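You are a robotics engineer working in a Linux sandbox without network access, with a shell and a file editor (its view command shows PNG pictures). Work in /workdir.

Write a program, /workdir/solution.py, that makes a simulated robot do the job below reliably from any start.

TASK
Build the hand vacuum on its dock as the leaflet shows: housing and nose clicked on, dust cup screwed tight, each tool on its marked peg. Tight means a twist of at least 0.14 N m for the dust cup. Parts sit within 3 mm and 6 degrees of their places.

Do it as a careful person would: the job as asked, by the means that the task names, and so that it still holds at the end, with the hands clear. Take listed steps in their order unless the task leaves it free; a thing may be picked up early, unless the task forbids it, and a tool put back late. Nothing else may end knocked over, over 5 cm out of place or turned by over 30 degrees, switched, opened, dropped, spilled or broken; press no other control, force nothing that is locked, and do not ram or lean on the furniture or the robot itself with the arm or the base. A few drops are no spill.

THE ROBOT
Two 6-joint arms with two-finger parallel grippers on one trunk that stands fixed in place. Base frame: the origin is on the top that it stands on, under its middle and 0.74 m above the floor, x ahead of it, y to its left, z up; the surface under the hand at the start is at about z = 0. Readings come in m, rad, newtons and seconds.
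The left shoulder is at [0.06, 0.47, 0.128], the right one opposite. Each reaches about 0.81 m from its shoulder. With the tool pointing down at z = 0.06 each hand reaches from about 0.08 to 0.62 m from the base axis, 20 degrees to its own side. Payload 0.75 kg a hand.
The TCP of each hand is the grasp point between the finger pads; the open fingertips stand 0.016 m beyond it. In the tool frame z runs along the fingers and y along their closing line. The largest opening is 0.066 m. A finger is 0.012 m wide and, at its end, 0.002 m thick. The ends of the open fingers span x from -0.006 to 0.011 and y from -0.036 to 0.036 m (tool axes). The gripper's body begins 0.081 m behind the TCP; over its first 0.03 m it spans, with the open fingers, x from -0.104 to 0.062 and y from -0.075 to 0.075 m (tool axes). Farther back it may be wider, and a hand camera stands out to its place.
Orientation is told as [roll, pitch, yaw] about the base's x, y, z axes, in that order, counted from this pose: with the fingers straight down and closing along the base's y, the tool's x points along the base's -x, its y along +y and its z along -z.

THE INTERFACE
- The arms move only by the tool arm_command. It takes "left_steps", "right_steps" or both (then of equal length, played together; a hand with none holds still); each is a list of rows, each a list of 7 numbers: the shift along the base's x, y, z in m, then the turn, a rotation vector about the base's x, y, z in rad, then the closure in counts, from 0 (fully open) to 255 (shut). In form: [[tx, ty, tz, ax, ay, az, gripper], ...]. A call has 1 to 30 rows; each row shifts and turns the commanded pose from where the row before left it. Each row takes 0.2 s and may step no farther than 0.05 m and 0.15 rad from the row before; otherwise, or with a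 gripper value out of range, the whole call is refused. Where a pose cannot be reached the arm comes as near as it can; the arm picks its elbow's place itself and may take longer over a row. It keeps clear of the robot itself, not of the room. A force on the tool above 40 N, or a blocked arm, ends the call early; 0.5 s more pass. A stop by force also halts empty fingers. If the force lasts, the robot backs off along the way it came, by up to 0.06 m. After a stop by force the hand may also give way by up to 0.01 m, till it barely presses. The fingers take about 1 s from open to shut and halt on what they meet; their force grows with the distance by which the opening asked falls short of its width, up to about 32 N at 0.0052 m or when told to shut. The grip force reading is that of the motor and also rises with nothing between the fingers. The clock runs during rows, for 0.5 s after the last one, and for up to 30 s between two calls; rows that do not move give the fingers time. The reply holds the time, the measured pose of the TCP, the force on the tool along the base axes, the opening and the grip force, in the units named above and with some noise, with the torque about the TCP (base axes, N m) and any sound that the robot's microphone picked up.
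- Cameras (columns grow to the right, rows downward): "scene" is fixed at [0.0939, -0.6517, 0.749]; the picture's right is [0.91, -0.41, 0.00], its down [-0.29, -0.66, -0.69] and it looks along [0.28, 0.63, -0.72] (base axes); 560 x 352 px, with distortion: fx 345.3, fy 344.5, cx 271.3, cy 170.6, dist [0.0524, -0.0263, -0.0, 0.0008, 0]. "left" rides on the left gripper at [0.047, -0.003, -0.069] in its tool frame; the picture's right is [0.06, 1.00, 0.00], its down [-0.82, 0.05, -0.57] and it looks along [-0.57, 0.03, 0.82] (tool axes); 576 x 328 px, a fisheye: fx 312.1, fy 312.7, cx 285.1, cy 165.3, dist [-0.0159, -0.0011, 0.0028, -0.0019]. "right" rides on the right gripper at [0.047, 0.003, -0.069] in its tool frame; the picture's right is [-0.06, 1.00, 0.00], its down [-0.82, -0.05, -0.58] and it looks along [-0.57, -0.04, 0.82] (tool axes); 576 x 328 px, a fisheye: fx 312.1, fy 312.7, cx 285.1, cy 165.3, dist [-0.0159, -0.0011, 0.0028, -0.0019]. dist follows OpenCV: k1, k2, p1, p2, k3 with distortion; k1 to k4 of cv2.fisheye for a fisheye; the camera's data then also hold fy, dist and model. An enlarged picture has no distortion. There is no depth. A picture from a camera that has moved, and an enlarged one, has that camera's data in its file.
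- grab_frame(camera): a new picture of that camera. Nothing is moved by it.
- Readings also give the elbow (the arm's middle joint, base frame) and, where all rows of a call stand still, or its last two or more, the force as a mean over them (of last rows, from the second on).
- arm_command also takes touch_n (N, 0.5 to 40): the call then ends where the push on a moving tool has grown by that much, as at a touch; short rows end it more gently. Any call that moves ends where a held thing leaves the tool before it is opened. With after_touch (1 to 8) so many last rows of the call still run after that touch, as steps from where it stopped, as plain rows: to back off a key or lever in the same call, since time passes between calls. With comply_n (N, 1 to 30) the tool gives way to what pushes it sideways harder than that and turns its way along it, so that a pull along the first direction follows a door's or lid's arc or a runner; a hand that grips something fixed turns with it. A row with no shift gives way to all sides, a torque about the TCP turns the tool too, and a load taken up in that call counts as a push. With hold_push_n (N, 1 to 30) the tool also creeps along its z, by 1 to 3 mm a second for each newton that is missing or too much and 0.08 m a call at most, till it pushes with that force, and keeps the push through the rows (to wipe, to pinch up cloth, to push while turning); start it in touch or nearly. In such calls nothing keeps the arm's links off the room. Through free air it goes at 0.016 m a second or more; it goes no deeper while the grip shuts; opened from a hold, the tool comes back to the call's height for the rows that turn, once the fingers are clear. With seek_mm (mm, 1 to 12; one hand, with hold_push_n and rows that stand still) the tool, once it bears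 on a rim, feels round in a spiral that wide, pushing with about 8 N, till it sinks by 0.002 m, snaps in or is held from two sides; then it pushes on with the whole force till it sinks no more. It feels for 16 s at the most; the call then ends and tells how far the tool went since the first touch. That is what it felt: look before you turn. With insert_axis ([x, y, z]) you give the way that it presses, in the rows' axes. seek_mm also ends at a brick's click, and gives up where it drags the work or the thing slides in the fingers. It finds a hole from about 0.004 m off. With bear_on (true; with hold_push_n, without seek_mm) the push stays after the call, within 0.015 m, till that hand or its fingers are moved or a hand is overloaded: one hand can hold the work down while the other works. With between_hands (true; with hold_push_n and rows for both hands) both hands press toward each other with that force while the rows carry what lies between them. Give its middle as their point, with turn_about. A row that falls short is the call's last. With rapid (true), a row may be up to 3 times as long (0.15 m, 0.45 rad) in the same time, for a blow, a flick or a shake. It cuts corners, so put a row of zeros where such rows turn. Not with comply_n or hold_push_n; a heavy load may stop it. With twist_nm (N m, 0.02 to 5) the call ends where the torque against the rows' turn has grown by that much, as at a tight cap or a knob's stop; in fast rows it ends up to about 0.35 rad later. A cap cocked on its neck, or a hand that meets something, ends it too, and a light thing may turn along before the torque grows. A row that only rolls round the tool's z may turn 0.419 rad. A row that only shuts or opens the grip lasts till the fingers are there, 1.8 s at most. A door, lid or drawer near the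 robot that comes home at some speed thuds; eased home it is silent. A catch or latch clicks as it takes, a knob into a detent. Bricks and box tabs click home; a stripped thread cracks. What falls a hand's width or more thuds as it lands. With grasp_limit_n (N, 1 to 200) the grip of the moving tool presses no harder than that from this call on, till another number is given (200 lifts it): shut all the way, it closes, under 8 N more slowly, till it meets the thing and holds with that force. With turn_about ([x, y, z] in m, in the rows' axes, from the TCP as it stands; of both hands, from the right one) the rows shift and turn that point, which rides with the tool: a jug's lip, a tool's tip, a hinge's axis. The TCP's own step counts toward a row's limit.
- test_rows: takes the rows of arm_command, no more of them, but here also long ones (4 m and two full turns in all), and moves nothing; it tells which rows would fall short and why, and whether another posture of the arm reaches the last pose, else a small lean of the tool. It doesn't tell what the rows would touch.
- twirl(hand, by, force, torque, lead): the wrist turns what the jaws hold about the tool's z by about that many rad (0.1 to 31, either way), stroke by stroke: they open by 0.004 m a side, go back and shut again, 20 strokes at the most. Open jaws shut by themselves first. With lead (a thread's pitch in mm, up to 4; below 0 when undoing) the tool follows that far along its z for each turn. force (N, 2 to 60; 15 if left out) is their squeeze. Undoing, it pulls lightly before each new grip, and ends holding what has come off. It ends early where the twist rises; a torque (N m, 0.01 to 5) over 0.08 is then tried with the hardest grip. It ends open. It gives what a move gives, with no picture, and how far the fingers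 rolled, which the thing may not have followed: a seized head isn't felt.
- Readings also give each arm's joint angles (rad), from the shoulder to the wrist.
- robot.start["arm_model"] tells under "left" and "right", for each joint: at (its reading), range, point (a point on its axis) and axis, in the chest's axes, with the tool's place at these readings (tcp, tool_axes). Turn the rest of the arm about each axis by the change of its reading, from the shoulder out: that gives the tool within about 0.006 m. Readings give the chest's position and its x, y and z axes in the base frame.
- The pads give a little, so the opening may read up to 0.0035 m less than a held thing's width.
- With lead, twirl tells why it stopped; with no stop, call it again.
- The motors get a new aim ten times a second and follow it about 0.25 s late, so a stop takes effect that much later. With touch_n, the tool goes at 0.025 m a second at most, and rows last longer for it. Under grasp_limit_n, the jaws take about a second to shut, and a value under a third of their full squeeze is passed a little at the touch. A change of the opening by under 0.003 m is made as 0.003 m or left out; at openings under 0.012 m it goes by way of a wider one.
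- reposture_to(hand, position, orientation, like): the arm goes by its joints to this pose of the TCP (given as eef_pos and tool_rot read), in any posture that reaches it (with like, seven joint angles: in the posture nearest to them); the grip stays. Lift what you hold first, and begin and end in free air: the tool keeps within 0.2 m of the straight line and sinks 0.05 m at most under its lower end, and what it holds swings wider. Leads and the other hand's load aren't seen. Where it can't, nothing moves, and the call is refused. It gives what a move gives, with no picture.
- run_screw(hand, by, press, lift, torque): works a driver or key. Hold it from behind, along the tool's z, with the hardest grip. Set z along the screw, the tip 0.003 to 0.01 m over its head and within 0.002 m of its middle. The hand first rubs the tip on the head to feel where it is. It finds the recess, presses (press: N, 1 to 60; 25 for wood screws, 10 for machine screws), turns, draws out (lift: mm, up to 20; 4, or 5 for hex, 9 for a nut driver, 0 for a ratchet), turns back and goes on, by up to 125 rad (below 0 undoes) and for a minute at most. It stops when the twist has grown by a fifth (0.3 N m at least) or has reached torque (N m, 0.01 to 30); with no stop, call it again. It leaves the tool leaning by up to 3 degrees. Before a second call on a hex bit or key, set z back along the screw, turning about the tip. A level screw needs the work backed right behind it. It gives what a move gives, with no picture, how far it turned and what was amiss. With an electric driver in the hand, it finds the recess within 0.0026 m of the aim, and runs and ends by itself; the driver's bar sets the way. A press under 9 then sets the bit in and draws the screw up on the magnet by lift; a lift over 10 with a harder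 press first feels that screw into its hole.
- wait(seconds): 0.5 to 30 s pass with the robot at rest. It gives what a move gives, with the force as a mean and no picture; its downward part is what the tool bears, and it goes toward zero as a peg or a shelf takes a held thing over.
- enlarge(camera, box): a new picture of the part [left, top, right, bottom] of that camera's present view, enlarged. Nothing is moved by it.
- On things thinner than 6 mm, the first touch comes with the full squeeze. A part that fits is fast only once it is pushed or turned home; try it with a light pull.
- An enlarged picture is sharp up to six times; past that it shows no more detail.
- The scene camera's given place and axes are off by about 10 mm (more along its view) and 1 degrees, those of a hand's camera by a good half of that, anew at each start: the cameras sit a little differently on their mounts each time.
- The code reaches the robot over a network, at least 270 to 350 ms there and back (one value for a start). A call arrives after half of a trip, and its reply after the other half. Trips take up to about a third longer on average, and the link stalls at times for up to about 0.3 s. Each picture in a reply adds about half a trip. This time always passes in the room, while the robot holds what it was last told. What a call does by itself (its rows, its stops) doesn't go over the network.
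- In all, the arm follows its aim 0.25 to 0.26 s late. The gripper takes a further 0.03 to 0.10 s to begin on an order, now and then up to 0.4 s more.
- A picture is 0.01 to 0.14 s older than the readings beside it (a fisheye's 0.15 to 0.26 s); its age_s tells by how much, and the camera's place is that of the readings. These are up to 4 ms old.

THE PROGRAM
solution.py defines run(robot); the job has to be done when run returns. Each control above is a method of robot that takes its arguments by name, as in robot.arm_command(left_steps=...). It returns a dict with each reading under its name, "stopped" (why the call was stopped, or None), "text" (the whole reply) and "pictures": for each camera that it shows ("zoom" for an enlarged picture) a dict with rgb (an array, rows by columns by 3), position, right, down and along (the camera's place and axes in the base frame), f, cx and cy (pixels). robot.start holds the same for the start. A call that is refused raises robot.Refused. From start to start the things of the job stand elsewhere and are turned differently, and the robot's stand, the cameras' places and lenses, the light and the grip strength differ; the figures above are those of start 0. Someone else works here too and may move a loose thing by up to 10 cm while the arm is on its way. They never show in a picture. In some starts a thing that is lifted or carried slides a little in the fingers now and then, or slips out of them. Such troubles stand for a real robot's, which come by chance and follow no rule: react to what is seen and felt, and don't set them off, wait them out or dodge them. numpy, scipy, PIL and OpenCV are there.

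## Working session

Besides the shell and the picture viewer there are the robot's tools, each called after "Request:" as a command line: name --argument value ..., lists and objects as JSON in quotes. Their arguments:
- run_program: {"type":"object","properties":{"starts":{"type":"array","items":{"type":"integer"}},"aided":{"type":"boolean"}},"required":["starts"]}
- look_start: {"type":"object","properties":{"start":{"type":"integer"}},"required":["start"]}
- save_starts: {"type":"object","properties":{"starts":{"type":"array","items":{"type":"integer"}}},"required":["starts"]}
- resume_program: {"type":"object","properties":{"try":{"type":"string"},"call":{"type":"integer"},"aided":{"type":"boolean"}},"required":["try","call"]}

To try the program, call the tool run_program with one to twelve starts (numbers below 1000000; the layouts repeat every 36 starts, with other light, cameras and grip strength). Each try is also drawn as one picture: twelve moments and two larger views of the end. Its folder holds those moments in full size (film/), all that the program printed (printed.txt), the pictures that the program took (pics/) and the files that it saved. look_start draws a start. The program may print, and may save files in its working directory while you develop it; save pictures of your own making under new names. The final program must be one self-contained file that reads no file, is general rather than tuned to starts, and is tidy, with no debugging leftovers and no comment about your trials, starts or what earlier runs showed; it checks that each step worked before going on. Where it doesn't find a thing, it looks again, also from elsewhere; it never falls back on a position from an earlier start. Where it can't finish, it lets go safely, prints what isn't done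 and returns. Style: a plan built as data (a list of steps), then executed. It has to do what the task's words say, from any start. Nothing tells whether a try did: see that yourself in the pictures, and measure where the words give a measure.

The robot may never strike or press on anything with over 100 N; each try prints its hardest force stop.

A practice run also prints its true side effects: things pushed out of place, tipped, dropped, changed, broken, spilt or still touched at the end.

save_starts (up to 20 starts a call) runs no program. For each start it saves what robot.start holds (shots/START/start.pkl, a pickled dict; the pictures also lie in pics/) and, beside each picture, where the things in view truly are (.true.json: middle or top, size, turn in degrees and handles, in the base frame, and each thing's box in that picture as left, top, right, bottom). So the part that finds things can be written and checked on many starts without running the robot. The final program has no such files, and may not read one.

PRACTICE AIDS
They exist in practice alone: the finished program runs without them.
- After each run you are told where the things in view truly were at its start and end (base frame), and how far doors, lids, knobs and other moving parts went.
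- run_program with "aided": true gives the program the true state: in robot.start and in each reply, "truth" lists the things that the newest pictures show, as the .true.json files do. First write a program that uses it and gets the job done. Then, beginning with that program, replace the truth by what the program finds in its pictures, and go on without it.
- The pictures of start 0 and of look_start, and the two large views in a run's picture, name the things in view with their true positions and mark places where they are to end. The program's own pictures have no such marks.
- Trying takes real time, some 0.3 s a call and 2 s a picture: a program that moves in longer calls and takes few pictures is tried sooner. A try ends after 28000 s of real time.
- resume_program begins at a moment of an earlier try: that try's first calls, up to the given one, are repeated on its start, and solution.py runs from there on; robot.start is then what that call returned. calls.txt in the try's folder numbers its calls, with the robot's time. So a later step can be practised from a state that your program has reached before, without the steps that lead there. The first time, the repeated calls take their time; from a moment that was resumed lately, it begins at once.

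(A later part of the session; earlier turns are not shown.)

```bash
mkdir -p /workdir/dev; cd /workdir; cat > dev/lib.py <<'E'
"""development helpers (not part of the final program)"""
import numpy as np, pickle, time, cv2
from scipy.spatial.transform import Rotation as Ro
np.set_printoptions(precision=4,suppress=True,linewidth=200)
R0=np.diag([-1.,1,-1])
SIGN={'left':1,'right':-1}
LO=np.array([-3.054,-1.815,0.035,-3.054,-1.832,-3.054]); HI=np.array([3.054,1.2217,3.106,3.054,2.199,3.054])
def Rz(a): c,s=np.cos(a),np.sin(a); return np.array([[c,-s,0],[s,c,0],[0,0,1.]])
def Ry(a): c,s=np.cos(a),np.sin(a); return np.array([[c,0,s],[0,1.,0],[-s,0,c]])
def Rx(a): c,s=np.cos(a),np.sin(a); return np.array([[1.,0,0],[0,c,-s],[0,s,c]])
def unit(v): v=np.asarray(v,float); return v/np.linalg.norm(v)
def rv(R): return Ro.from_matrix(R).as_rotvec()
def rm(v): return Ro.from_rotvec(v).as_matrix()
def fk(h,q,full=False):
    s=SIGN[h]; S=np.array([0.06,0.47*s,0.128])
    A=Rz(-s*q[0])@Ry(q[1]); E=S+A@[0.06,0,0.3]
    B=A@Ry(q[2]); W=E+B@[0,0,0.3]
    R=B@Rz(-s*q[3])@Ry(q[4])@Rz(-s*q[5])
    p=W+R@[0,0,0.2]
    return (p,R,E,W) if full else (p,R)
def ik(h,p,R,flip=False):
    s=SIGN[h]; S=np.array([0.06,0.47*s,0.128])
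    d=p-0.2*R[:,2]-S; psi=np.arctan2(d[1],d[0]); r=np.hypot(d[0],d[1]); D=np.linalg.norm(d)
    a=np.hypot(0.06,0.3); b=0.3; off=np.arctan2(0.06,0.3)
    c=(D*D-a*a-b*b)/(2*a*b)
    if abs(c)>1: return None
    g=np.arccos(c); q3=g+off
    q2=np.arctan2(r,d[2])-np.arctan2(b*np.sin(g),a+b*np.cos(g))-off
    M=(Rz(psi)@Ry(q2+q3)).T@R
    q5=np.arccos(np.clip(M[2,2],-1,1)); al=np.arctan2(M[1,2],M[0,2]); ga=np.arctan2(M[2,1],-M[2,0])
    if flip: q5=-q5; al=al-np.pi*np.sign(al); ga=ga-np.pi*np.sign(ga)
    return np.array([-s*psi,q2,q3,-s*al,q5,-s*ga])
def ok(q,m=0.03): return q is not None and np.all(q>LO+m) and np.all(q<HI-m)
def q6(r,h): return np.delete(np.array(r[h+'_joint angles']),2)
def q7(q): return [float(x) for x in np.insert(q,2,0.)]
def rot(r,h): return Ro.from_euler('xyz',r[h+'_tool_rot']).as_matrix()@R0
def rpy(R): return [float(x) for x in Ro.from_matrix(R@R0).as_euler('xyz')]
def tool(head,tilt,roll=0.):
    "tool pointing along heading `head`, `tilt` up from straight down; camera below/behind"
    return Rz(head)@Ry(np.pi-tilt)@Rz(roll)
CAMP={'left':np.array([0.047,-0.003,-0.068]),'right':np.array([0.047,0.003,-0.068])}
def camR(h):
    s=SIGN[h]; a=unit([-0.574,0.0345*s,0.818]); r=np.array([0.06*s,1,0]); r=unit(r-a*(r@a)); return np.c_[r,np.cross(a,r),a]
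def fish(pic,v):
    v=np.atleast_2d(v); r=np.hypot(v[:,0],v[:,1])+1e-12; t=np.arctan2(r,v[:,2]); k=pic['dist']
    td=t*(1+k[0]*t**2+k[1]*t**4+k[2]*t**6+k[3]*t**8)
    return np.c_[pic['cx']+pic['f']*td*v[:,0]/r, pic['cy']+pic['fy']*td*v[:,1]/r]
def axes(pic): return np.c_[pic['right'],pic['down'],pic['along']]
class Bot:
    def __init__(s,robot):
        s.r=robot; s.last=robot.start; s.log=[]; s.grip={'left':0,'right':0}; s.n=0
        s.cmd={h:s.pose(h) for h in SIGN}
        s.cams=robot.start.get('pictures',{})
    def call(s,name,**k):
        r=getattr(s.r,name)(**k); s.n+=1
        if 't' in r: s.last=r
        s.log.append((name,k,{a:b for a,b in r.items() if a not in('pictures',)}))
        if r.get('stopped'): print('   stopped',s.n,name,r['stopped'])
        return r
    def pose(s,h): return np.array(s.last[h+'_eef_pos']),rot(s.last,h)
    def q(s,h): return q6(s.last,h)
    def rows(s,h,dp,dr,step=0.03,astep=0.1,hold=1,**k):
        n=int(max(1,np.ceil(np.linalg.norm(dp)/step),np.ceil(np.linalg.norm(dr)/astep)))
        rows=[[*map(float,np.array(dp)/n),*map(float,np.array(dr)/n),s.grip[h]]]*n+[[0,0,0,0,0,0,s.grip[h]]]*hold
        while rows:
            r=s.call('arm_command',**{h+'_steps':rows[:30]},**k); rows=rows[30:]
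            if r['stopped']: break
        return r
    def line(s,h,p,R,**k):
        p0,Ra=s.pose(h); return s.rows(h,p-p0,rv(R@Ra.T),**k)
    def jump(s,h,p,R,like=None):
        if like is None:
            like=ik(h,np.array(p),R)
            if not ok(like): like=ik(h,np.array(p),R,True)
            if not ok(like): print('no ik',h,p,like); return None
        try: return s.call('reposture_to',hand=h,position=[float(x) for x in p],orientation=rpy(R),like=q7(like))
        except s.r.Refused as e: print('refused',e); return None
    def setgrip(s,h,g,**k):
        s.grip[h]=g; return s.call('arm_command',**{h+'_steps':[[0,0,0,0,0,0,g]]},**k)
    def snap(s,tag,cam,box=None):
        r=s.call('grab_frame',camera=cam) if box is None else s.call('enlarge',camera=cam,box=[float(b) for b in box])
        pic=list(r['pictures'].values())[0]; pic['cam']=cam; pic['box']=box; pic['read']={a:b for a,b in s.last.items() if a not in('pictures','text')}; pic['truth']=r.get('truth')
        pickle.dump(pic,open(f'v_{tag}.pkl','wb')); cv2.imwrite(f'v_{tag}.png',pic['rgb'][...,::-1]); return pic
    def campose(s,h):
        p,R=s.pose(h); return p+R@CAMP[h],R@camR(h)
    def zoomat(s,tag,h,P,half):
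        "enlarge around world point P, half-size `half` metres"
        c,C=s.campose(h); v=C.T@(np.array(P)-c); u=fish(FISH,v)[0]; w=312*half/np.linalg.norm(v)
        b=[max(0,u[0]-w),max(0,u[1]-w),min(576,u[0]+w),min(328,u[1]+w)]
        return s.snap(tag,h,b)
    def save(s): pickle.dump(s.log,open('log.pkl','wb'))
FISH=dict(f=312.1,fy=312.7,cx=285.1,cy=165.3,dist=[-0.0159,-0.0011,0.0028,-0.0019])
def view(h,P,head,elev,dist,up=0.0):
    "tool pose whose camera looks at P from `dist`, `elev` above the horizon; P appears `up` rad above the picture centre"
    tilt=np.pi/2-(elev-up)-np.radians(35)
    R=tool(head,tilt); d=Rz(head)@[np.cos(elev),0,-np.sin(elev)]
    return np.array(P)-dist*d-R@CAMP[h],R
def truth(r): return {t['name']:t for t in r['truth']}
E
python3 - <<'E'
import sys; sys.path.insert(0,'/workdir/dev')
from lib import *
for s in range(0,36,7):
    d=pickle.load(open(f'/workdir/shots/{s}/start.pkl','rb'))
    for h in SIGN:
        q=np.delete(d['arm_model'][h]['at'],2); p,R=fk(h,q)
        c=d['pictures'][h]
        print(s,h,(p-d[h+'_eef_pos'])*1e3,rv(R@rot(d,h).T)*1e3,(ik(h,p,R)-q).round(5).max(), (R.T@(c['position']-p))*1e3, rv(camR(h).T@R.T@axes(c))*1e3)
E
```

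```text
0 left [ 0.4462 -0.3521 -0.3007] [-0.1519  1.7751 -1.694 ] 0.0 [ 47.4866  -1.7181 -68.2782] [ 0.3149  2.4954 -1.7148]
0 right [ 0.0646  0.0582 -0.5454] [-0.7689 -0.1363 -0.7968] -0.0 [ 48.1214   3.1964 -68.958 ] [ 0.4193  2.0606 -1.1488]
7 left [ 0.287  -0.2973 -0.2768] [-0.8028 -0.0823 -2.1395] 0.0 [ 47.2297  -1.5025 -68.357 ] [0.0305 1.5463 0.5609]
7 right [ 0.2366  0.3307 -0.358 ] [ 0.6199  1.488  -0.2418] 0.0 [ 46.1627   3.2503 -66.3032] [0.2962 1.0249 1.6853]
14 left [ 0.3378 -0.3152 -0.2893] [ 0.5492  1.3948 -2.3795] 0.0 [ 47.2041  -1.648  -67.7479] [ 0.7401  0.6141 -0.8294]
14 right [ 0.0682  0.1537 -0.5474] [-0.6323  0.3001  0.3427] 0.0 [ 47.2069   4.0092 -68.9605] [ 0.4535 -0.2912 -0.1394]
21 left [ 0.3861 -0.371  -0.2562] [ 0.6435  0.1328 -1.4089] 0.0 [ 47.1024  -3.3875 -68.2466] [-1.3293  0.661  -0.7076]
21 right [ 0.2256  0.3125 -0.5749] [-0.6176  1.3484 -0.0845] 0.0 [ 46.3226   2.0482 -68.906 ] [-1.1948 -0.2037  1.1084]
28 left [ 0.1356 -0.3785 -0.3389] [ 0.1626  0.3615 -1.0895] -0.0 [ 48.0105  -2.344  -68.4965] [-0.6798 -0.4114 -0.3584]
28 right [ 0.4042  0.0947 -0.331 ] [-0.6789 -0.0699  0.7358] -0.0 [ 48.1516   2.4298 -68.7351] [-0.6125 -0.6743  0.8484]
35 left [ 0.3451 -0.3733 -0.4838] [ 0.1792  0.4227 -1.6132] 0.0 [ 46.4873  -2.2213 -68.4499] [ 0.1123  1.536  -1.8905]
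35 right [ 0.1236  0.1989 -0.3771] [-0.5964  0.063   1.0893] 0.0 [ 46.7569   3.5035 -68.9984] [-0.105   0.8751 -0.6568]
```

```bash
cd /workdir; cat > solution.py <<'E'
import sys; sys.path.insert(0,'/workdir/dev')
from lib import *
def run(robot):
    b=Bot(robot); T=truth(robot.start); t0=time.time()
    park={h:(np.array([0.25,0.42*s,0.3]),tool(-0.5*s,0.2)) for h,s in SIGN.items()}
    for h in SIGN: b.jump(h,*park[h])
    sc=robot.start['pictures']['scene']
    for h in SIGN:
        for n,t in T.items():
            if 'hand vac' in n: continue
            P=np.array(t['centre'])
            if (P[1]>-0.05)!=(h=='left'): continue
            S=np.array([0.06,0.47*SIGN[h]]); hd=np.arctan2(*(P[:2]-S)[::-1])
            half=0.13 if 'dock' in n else max(t['size'])*0.68
            for i,(el,dist) in enumerate([(30,0.22),(75,0.22)]):
                for dh in (0,0.5,-0.5,1,-1,1.5,-1.5):
                    p,R=view(h,P,hd+dh,np.radians(el),dist+(0.06 if 'dock' in n else 0),0.2)
                    q=ik(h,p,R)
                    if ok(q) and p[0]<0.5 and np.hypot(*(p[:2]-S))>0.15: break
                else: print('none',n,el); continue
                p0,_=b.pose(h)
                if p0[2]<0.15: b.rows(h,[0,0,0.17-p0[2]],[0,0,0])
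                if b.jump(h,p+[0,0,max(0,0.17-p[2])],R) is None: continue
                b.line(h,p,R,hold=3)
                b.zoomat(f"{n.split()[0]}{i}",h,P,half)
        b.rows(h,[0,0,0.08],[0,0,0]); b.jump(h,*park[h])
    b.save(); print('wall',time.time()-t0,b.n)
E
```

```text
(no output)
```

Request:
run_program --starts '[1,5,7]' --aided true

```text
start 1: the program ran to its end; ended at 128 s after 84 calls; force stops 0; side effects: none; picture: runs/005_start1/film.png
truly, at the start (base frame, m): charging dock middle [0.315, -0.03, 0.029], turned -90.0 degrees; battery handle middle [0.219, 0.001, 0.047], turned -165.0 degrees; fan motor middle [0.234, 0.211, 0.032], turned -166.0 degrees; foam filter middle [0.449, 0.08, 0.023], turned 28.0 degrees; pleated filter middle [0.373, 0.324, 0.03], turned -74.0 degrees; mesh shroud middle [0.244, -0.409, 0.038], turned -70.0 degrees; slot nozzle middle [0.43, -0.197, 0.055], turned 100.0 degrees; dusting brush middle [0.462, -0.361, 0.038], turned 21.0 degrees; wide nozzle middle [0.393, -0.418, 0.041], turned -30.0 degrees; motor housing middle [0.444, 0.34, 0.037], turned 14.0 degrees; dust cup middle [0.212, -0.275, 0.037], turned 173.0 degrees; nose cone middle [0.305, -0.31, 0.03], turned 55.0 degrees; hand vacuum board middle [0.335, -0.03, 0.006], turned -90.0 degrees; hand vacuum leaflet middle [0.615, 0.017, 0.133], turned -90.0 degrees
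truly, at the end (base frame, m): charging dock middle [0.315, -0.03, 0.029], turned -90.0 degrees; battery handle middle [0.219, 0.001, 0.047], turned -165.0 degrees; fan motor middle [0.234, 0.211, 0.032], turned -166.0 degrees; foam filter middle [0.449, 0.08, 0.023], turned 28.0 degrees; pleated filter middle [0.373, 0.324, 0.03], turned -74.0 degrees; mesh shroud middle [0.244, -0.409, 0.038], turned -70.0 degrees; slot nozzle middle [0.43, -0.197, 0.055], turned 100.0 degrees; dusting brush middle [0.462, -0.361, 0.038], turned 21.0 degrees; wide nozzle middle [0.393, -0.418, 0.041], turned -30.0 degrees; motor housing middle [0.444, 0.34, 0.037], turned 14.0 degrees; dust cup middle [0.212, -0.275, 0.037], turned 173.0 degrees; nose cone middle [0.305, -0.31, 0.03], turned 55.0 degrees
none charging dock 75
no ik left [0.4366 0.0967 0.17  ] None
wall 218.59564518928528 84

start 5: the program ran to its end; ended at 130 s after 84 calls; force stops 0; side effects: none; picture: runs/005_start5/film.png
truly, at the start (base frame, m): charging dock middle [0.377, -0.008, 0.029], turned -89.0 degrees; battery handle middle [0.117, 0.322, 0.025], turned 89.0 degrees; fan motor middle [0.243, 0.361, 0.032], turned -126.0 degrees; foam filter middle [0.435, 0.21, 0.023], turned -61.0 degrees; pleated filter middle [0.316, 0.399, 0.03], turned -80.0 degrees; mesh shroud middle [0.124, -0.086, 0.021], turned 89.0 degrees; slot nozzle middle [0.464, -0.068, 0.055], turned -30.0 degrees; dusting brush middle [0.34, -0.179, 0.038], turned -142.0 degrees; wide nozzle middle [0.466, -0.271, 0.041], turned -69.0 degrees; motor housing middle [0.417, 0.455, 0.037], turned 153.0 degrees; dust cup middle [0.245, -0.274, 0.037], turned -115.0 degrees; nose cone middle [0.396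, -0.283, 0.03], turned -175.0 degrees; hand vacuum board middle [0.335, 0.07, 0.006], turned -90.0 degrees; hand vacuum leaflet middle [0.61, 0.086, 0.133], turned -89.0 degrees
truly, at the end (base frame, m): charging dock middle [0.377, -0.008, 0.029], turned -89.0 degrees; battery handle middle [0.117, 0.322, 0.025], turned 89.0 degrees; fan motor middle [0.243, 0.361, 0.032], turned -126.0 degrees; foam filter middle [0.435, 0.21, 0.023], turned -61.0 degrees; pleated filter middle [0.316, 0.399, 0.03], turned -80.0 degrees; mesh shroud middle [0.124, -0.086, 0.021], turned 89.0 degrees; slot nozzle middle [0.464, -0.068, 0.055], turned -30.0 degrees; dusting brush middle [0.34, -0.179, 0.038], turned -142.0 degrees; wide nozzle middle [0.466, -0.271, 0.041], turned -69.0 degrees; motor housing middle [0.417, 0.455, 0.037], turned 153.0 degrees; dust cup middle [0.245, -0.274, 0.037], turned -115.0 degrees; nose cone middle [0.396, -0.283, 0.03], turned -175.0 degrees
none charging dock 75
none slot nozzle 75
wall 219.17667150497437 84

start 7: the program ran to its end; ended at 128 s after 84 calls; force stops 0; side effects: none; picture: runs/005_start7/film.png
truly, at the start (base frame, m): charging dock middle [0.327, -0.042, 0.029], turned 77.0 degrees; battery handle middle [0.178, 0.077, 0.047], turned 103.0 degrees; fan motor middle [0.14, 0.179, 0.02], turned 51.0 degrees; foam filter middle [0.414, 0.123, 0.023], turned 64.0 degrees; pleated filter middle [0.428, 0.343, 0.03], turned -144.0 degrees; mesh shroud middle [0.198, -0.185, 0.038], turned 50.0 degrees; slot nozzle middle [0.337, -0.199, 0.055], turned 173.0 degrees; dusting brush middle [0.402, -0.456, 0.017], turned -178.0 degrees; wide nozzle middle [0.529, -0.304, 0.012], turned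 169.0 degrees; motor housing middle [0.332, 0.227, 0.037], turned 169.0 degrees; dust cup middle [0.232, -0.36, 0.037], turned 119.0 degrees; nose cone middle [0.321, -0.323, 0.03], turned 170.0 degrees; hand vacuum board middle [0.335, -0.03, 0.006], turned -90.0 degrees; hand vacuum leaflet middle [0.605, -0.03, 0.133], turned -90.0 degrees
truly, at the end (base frame, m): charging dock middle [0.327, -0.042, 0.029], turned 77.0 degrees; battery handle middle [0.178, 0.077, 0.047], turned 103.0 degrees; fan motor middle [0.14, 0.179, 0.02], turned 51.0 degrees; foam filter middle [0.414, 0.123, 0.023], turned 64.0 degrees; pleated filter middle [0.428, 0.343, 0.03], turned -144.0 degrees; mesh shroud middle [0.198, -0.185, 0.038], turned 50.0 degrees; slot nozzle middle [0.337, -0.199, 0.055], turned 173.0 degrees; dusting brush middle [0.402, -0.456, 0.017], turned -178.0 degrees; wide nozzle middle [0.529, -0.304, 0.012], turned 169.0 degrees; motor housing middle [0.332, 0.227, 0.037], turned 169.0 degrees; dust cup middle [0.232, -0.36, 0.037], turned 119.0 degrees; nose cone middle [0.321, -0.323, 0.03], turned 170.0 degrees
none charging dock 75
none wide nozzle 75
wall 217.62953734397888 84
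```

```bash
cd /workdir; ls runs; tail -n 5 runs/*start[157]/printed.txt | cut -c1-200
```

```text
003_start4
004_start1
005_start1
005_start5
005_start7
==> runs/004_start1/printed.txt <==
chest axes: [[1.0, 0.0, 0.0], [0.0, 1.0, 0.0], [0.0, 0.0, 1.0]]
fingers rolled: 0.0
strokes: 0
stopped: the jaws are shut, and hold nothing
['stopped', 't', 'left_eef_pos', 'left_tool_rot', 'left_contact_force', 'left_mean force', 'left_moment', 'left_grip_width', 'left_grasp_force', 'left_joint angles', 'left_elbow', 'right_eef_pos', 'ri

==> runs/005_start1/printed.txt <==
none charging dock 75
no ik left [0.4366 0.0967 0.17  ] None
wall 218.59564518928528 84

==> runs/005_start5/printed.txt <==
none charging dock 75
none slot nozzle 75
wall 219.17667150497437 84

==> runs/005_start7/printed.txt <==
none charging dock 75
none wide nozzle 75
wall 217.62953734397888 84
```

```bash
cd /workdir; cat > dev/mont.py <<'E'
import sys,cv2,numpy as np,glob,os
def mont(files,out,cols=4,size=440,gamma=0.7,label=True):
    ims=[]
    for f in files:
        im=cv2.imread(f) if isinstance(f,str) else f
        s=size/max(im.shape[:2]); im=cv2.resize(im,None,fx=s,fy=s,interpolation=cv2.INTER_AREA if s<1 else cv2.INTER_CUBIC)
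        im=(255*(im/255.)**gamma).astype(np.uint8)
        if label and isinstance(f,str): cv2.putText(im,'/'.join(f.split('/')[-2:])[-34:-4],(3,14),0,0.42,(0,255,255),1)
        ims.append(im)
    H=max(i.shape[0] for i in ims); W=max(i.shape[1] for i in ims)
    ims=[cv2.copyMakeBorder(i,0,H-i.shape[0],0,W-i.shape[1],0) for i in ims]
    while len(ims)%cols: ims.append(np.zeros_like(ims[0]))
    cv2.imwrite(out,np.vstack([np.hstack(ims[i:i+cols]) for i in range(0,len(ims),cols)]))
if __name__=='__main__':
    a=sys.argv; mont(a[3:],'/workdir/tmp/a.png',int(a[1]),int(a[2]))
E
cd runs/005_start1; python3 ../../dev/mont.py 4 440 v_{battery,fan,pleated,motor,mesh,dust}[01].png
```

```text
(no output)
```

View /workdir/tmp/a.png

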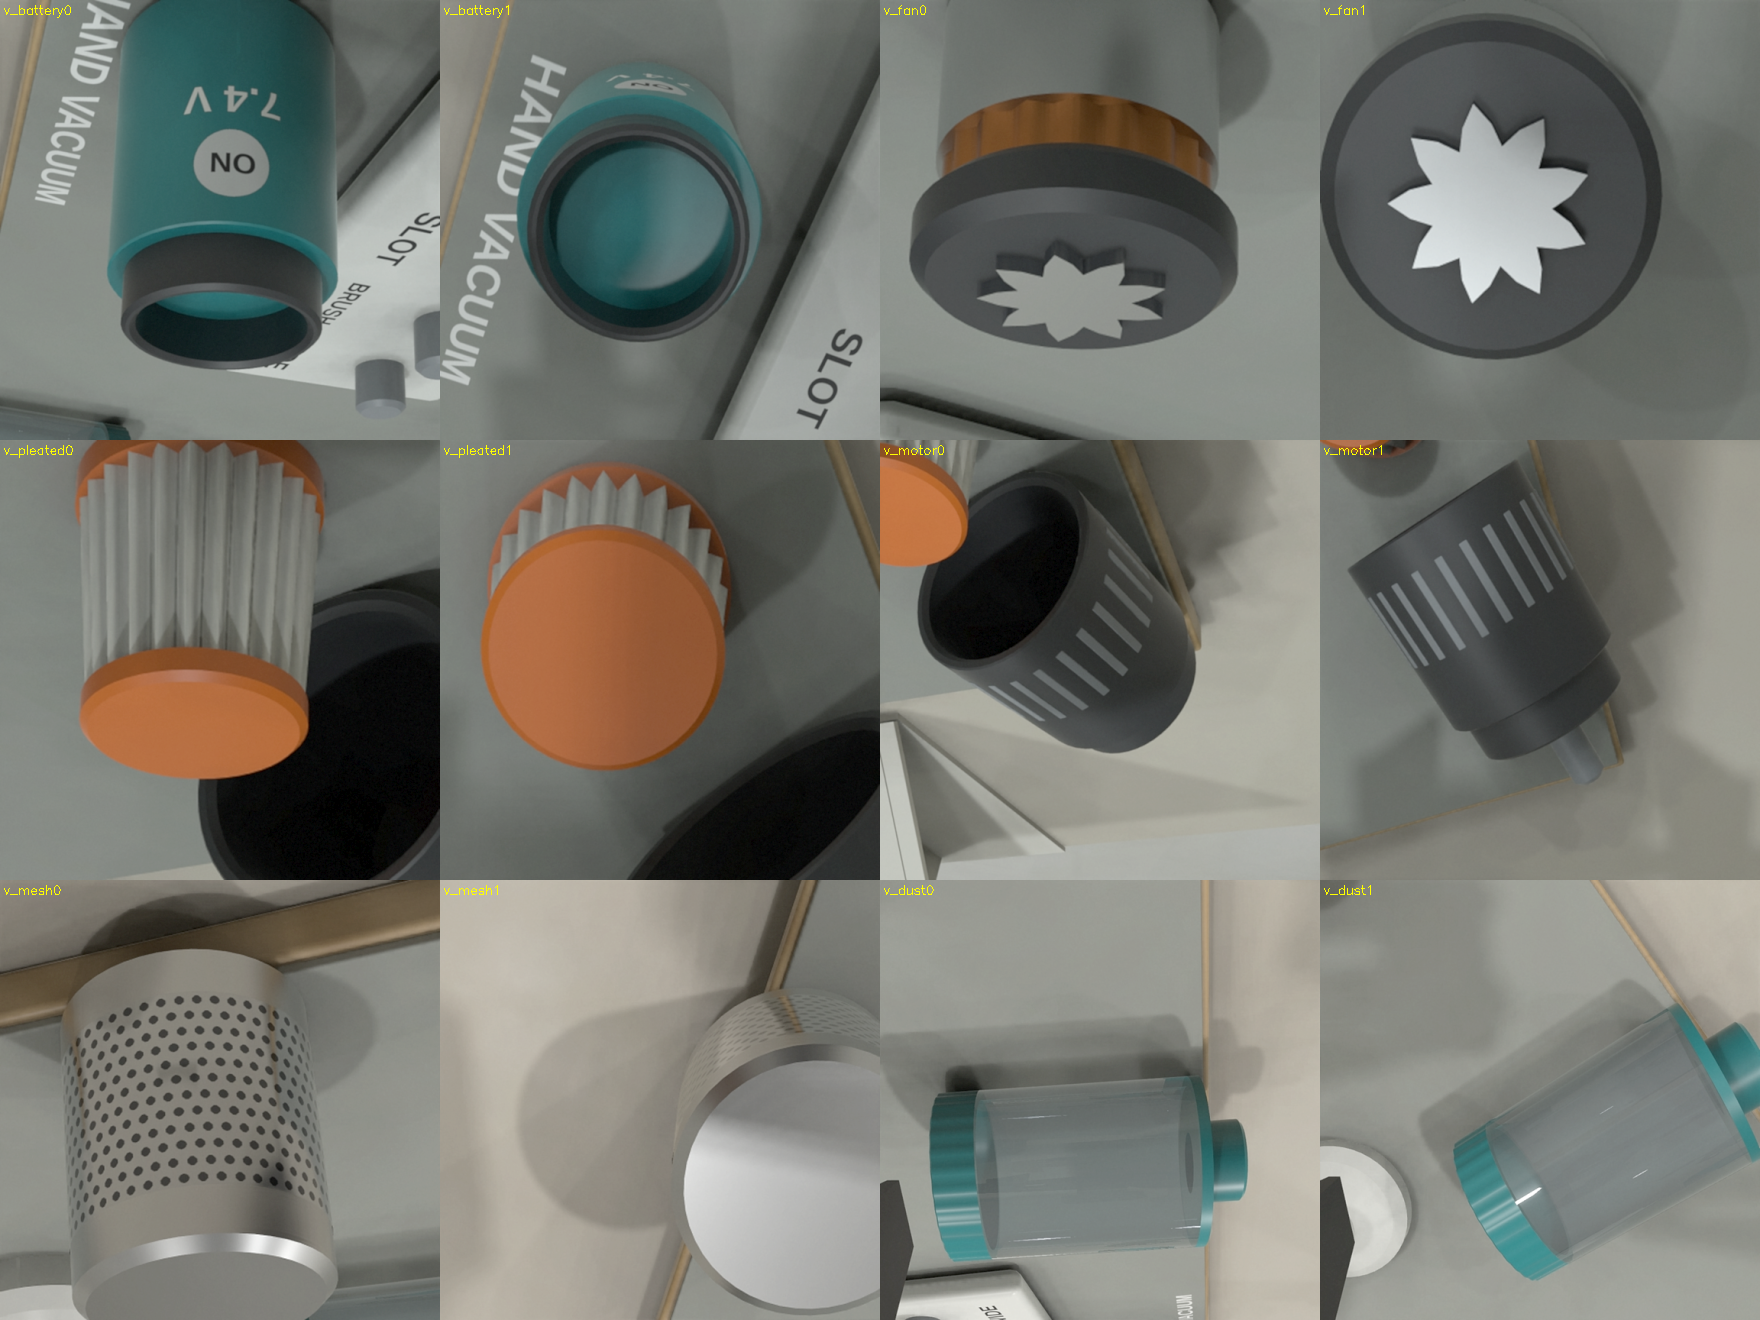

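```bash
cd /workdir/runs; python3 ../dev/mont.py 4 440 005_start1/v_{nose,slot,dusting,wide}[01].png 005_start1/v_{foam,charging}0.png 005_start7/v_{dusting0,wide0}.png
```

```text
(no output)
```

View /workdir/tmp/a.png

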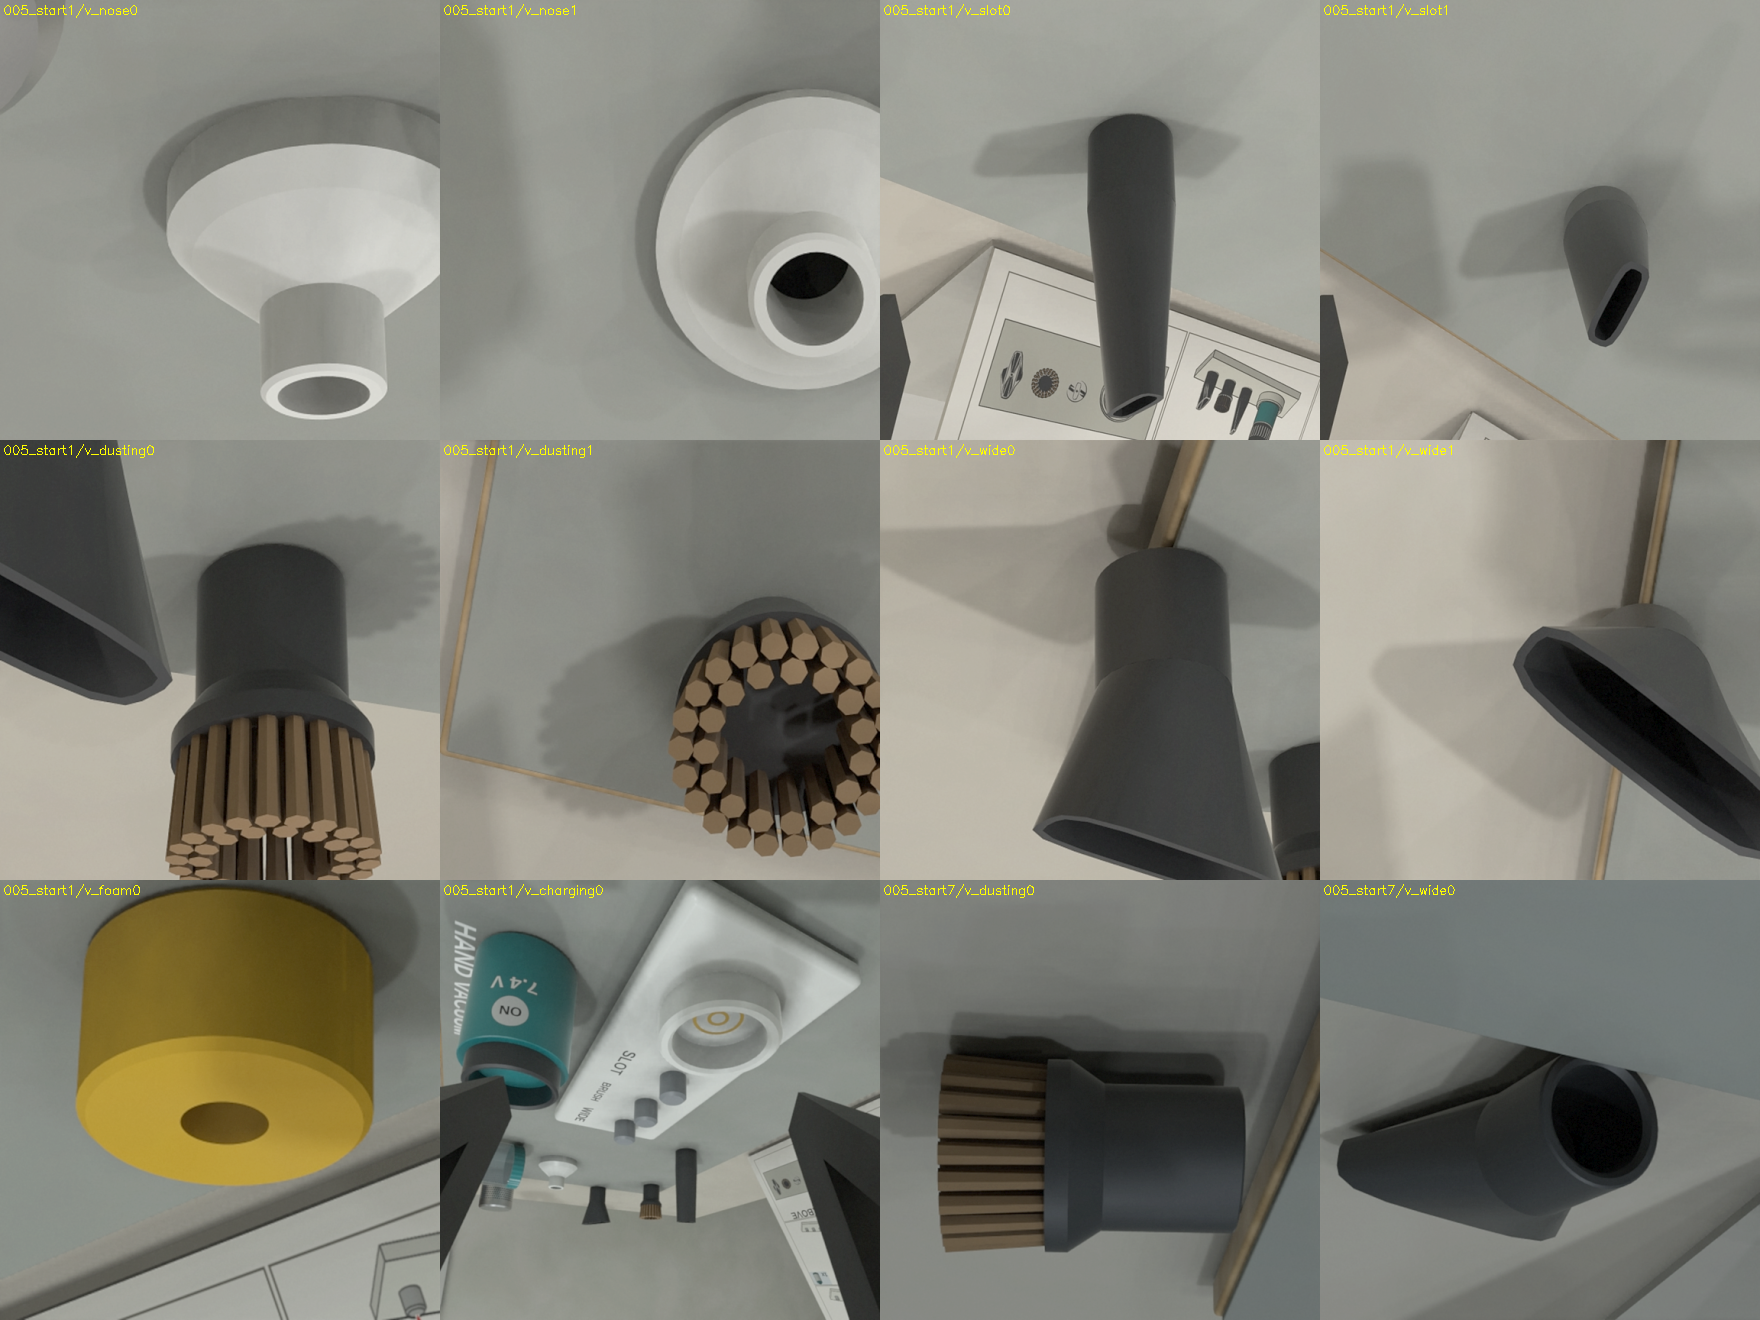

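```bash
cd /workdir; cat > solution.py <<'E'
import sys,os; sys.path.insert(0,'/workdir/dev')
from lib import *
def run(robot):
    b=Bot(robot); T=truth(robot.start); t0=time.time(); st=int(os.getcwd().split('start')[-1])
    park={h:(np.array([0.25,0.42*s,0.3]),tool(-0.5*s,0.2)) for h,s in SIGN.items()}
    for h in SIGN: b.jump(h,*park[h])
    def look(tag,o,P,hd,el,dist,half,up=0.2):
        p,R=view(o,P,hd,np.radians(el),dist,up)
        if b.jump(o,p,R) is None: return
        b.line(o,p,R,hold=2); b.zoomat(tag,o,P,half)
    if st==13:
        for i,(y,z) in enumerate([(-0.23,0.04),(-0.13,0.04),(-0.03,0.04),(-0.13,0.2),(-0.23,0.2),(-0.23,0.12)]):
            P=np.array([0.53+z*0.7,y,z]); look(f'leaf{i}','right',P,0.2,35,0.25,0.075,0.1)
        P=np.array(T['charging dock']['centre'])
        b.jump('right',*park['right'])
        for i,(dy,hd,el) in enumerate([(0.07,-1,70),(0.07,-1,40),(0.07,-1.2,20),(-0.05,-1.2,60),(0,-0.9,55)]):
            look(f'dock{i}','left',P+[0,dy,0],hd,el,0.2 if dy else 0.28,0.06 if dy>0 else 0.085 if dy else 0.15)
        b.jump('left',*park['left'])
        for i,(dy,hd,el) in enumerate([(-0.05,1,70),(-0.05,1,35),(-0.05,0.7,22),(0,1,55)]):
            look(f'dock{i+5}','right',P+[0,dy,0],hd,el,0.2 if dy else 0.28,0.085 if dy else 0.15)
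        b.save(); return
    todo={19:['battery handle','foam filter'],1:['fan motor','pleated filter'],23:['motor housing','nose cone'],30:['dust cup','mesh shroud'],18:['slot nozzle','dusting brush'],12:['wide nozzle']}[st]
    for n in todo:
        t=T[n]; P=np.array(t['centre']); h='left' if P[1]>0 else 'right'; o='right' if h=='left' else 'left'; s=SIGN[h]; tag=n.split()[0]
        S=np.array([0.06,0.47*s]); hd=np.arctan2(*(P[:2]-S)[::-1])
        lying=t['tilt']>45
        if lying:
            hd2=np.radians(t['yaw']); d=(hd2-hd+np.pi/2)%np.pi-np.pi/2; hd=hd+d; G=P+[0,0,0.002]
        else: G=np.array([P[0],P[1],max(0.034,t['foot_top_z'][1]-0.006)])
        if 'wide' in n: hd2=np.radians(t['yaw']+90); hd=hd+(hd2-hd+np.pi/2)%np.pi-np.pi/2
        R=tool(hd,0)
        b.jump(h,G*[1,1,0]+[0,0,0.17],R); b.line(h,G+[0,0,0.05],R,hold=2); b.line(h,G+[0,0,0.05],R,hold=2); b.line(h,G,R,hold=2);b.line(h,G,R,hold=2)
        b.snap(tag+'_pre',h,[100,0,476,328])
        r=b.setgrip(h,255); print(n,r[h+'_grip_width'],r[h+'_grasp_force'])
        b.rows(h,[0,0,0.13],[0,0,0]); b.snap(tag+'_held',h,[100,0,476,328])
        C=np.array([0.3,0.03*s,0.2])
        for k,Rs in enumerate([tool(-s*np.pi/2,0.0),tool(s*np.pi/2-s*0.3,0)] if lying else [tool(-s*1.2,1.6)]):
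            if b.jump(h,C+[0,0.06*s*lying,0],Rs) is None: continue
            Q=np.array(truth(b.snap(tag+f'_h{k}',h,[100,0,476,328]))[n]['centre'])
            for i,(hh,el) in enumerate([(1.35,8),(1.2,35),(0.6,15),(0.9,70)]):
                look(f'{tag}{k}{i}',o,Q,s*hh,el,0.2,max(t['size'])*0.62+0.012)
            b.jump(o,*park[o])
        b.jump(h,G*[1,1,0]+[0,0,0.17],R); b.line(h,G+[0,0,0.003],R,hold=2); b.setgrip(h,0); b.rows(h,[0,0,0.13],[0,0,0]); b.jump(h,*park[h])
    b.save(); print('wall',round(time.time()-t0),b.n)
E
(sleep 100; top -b -n 1 | head -20; free -m) > tmp/top.txt 2>&1 &
```

```text
(no output)
```

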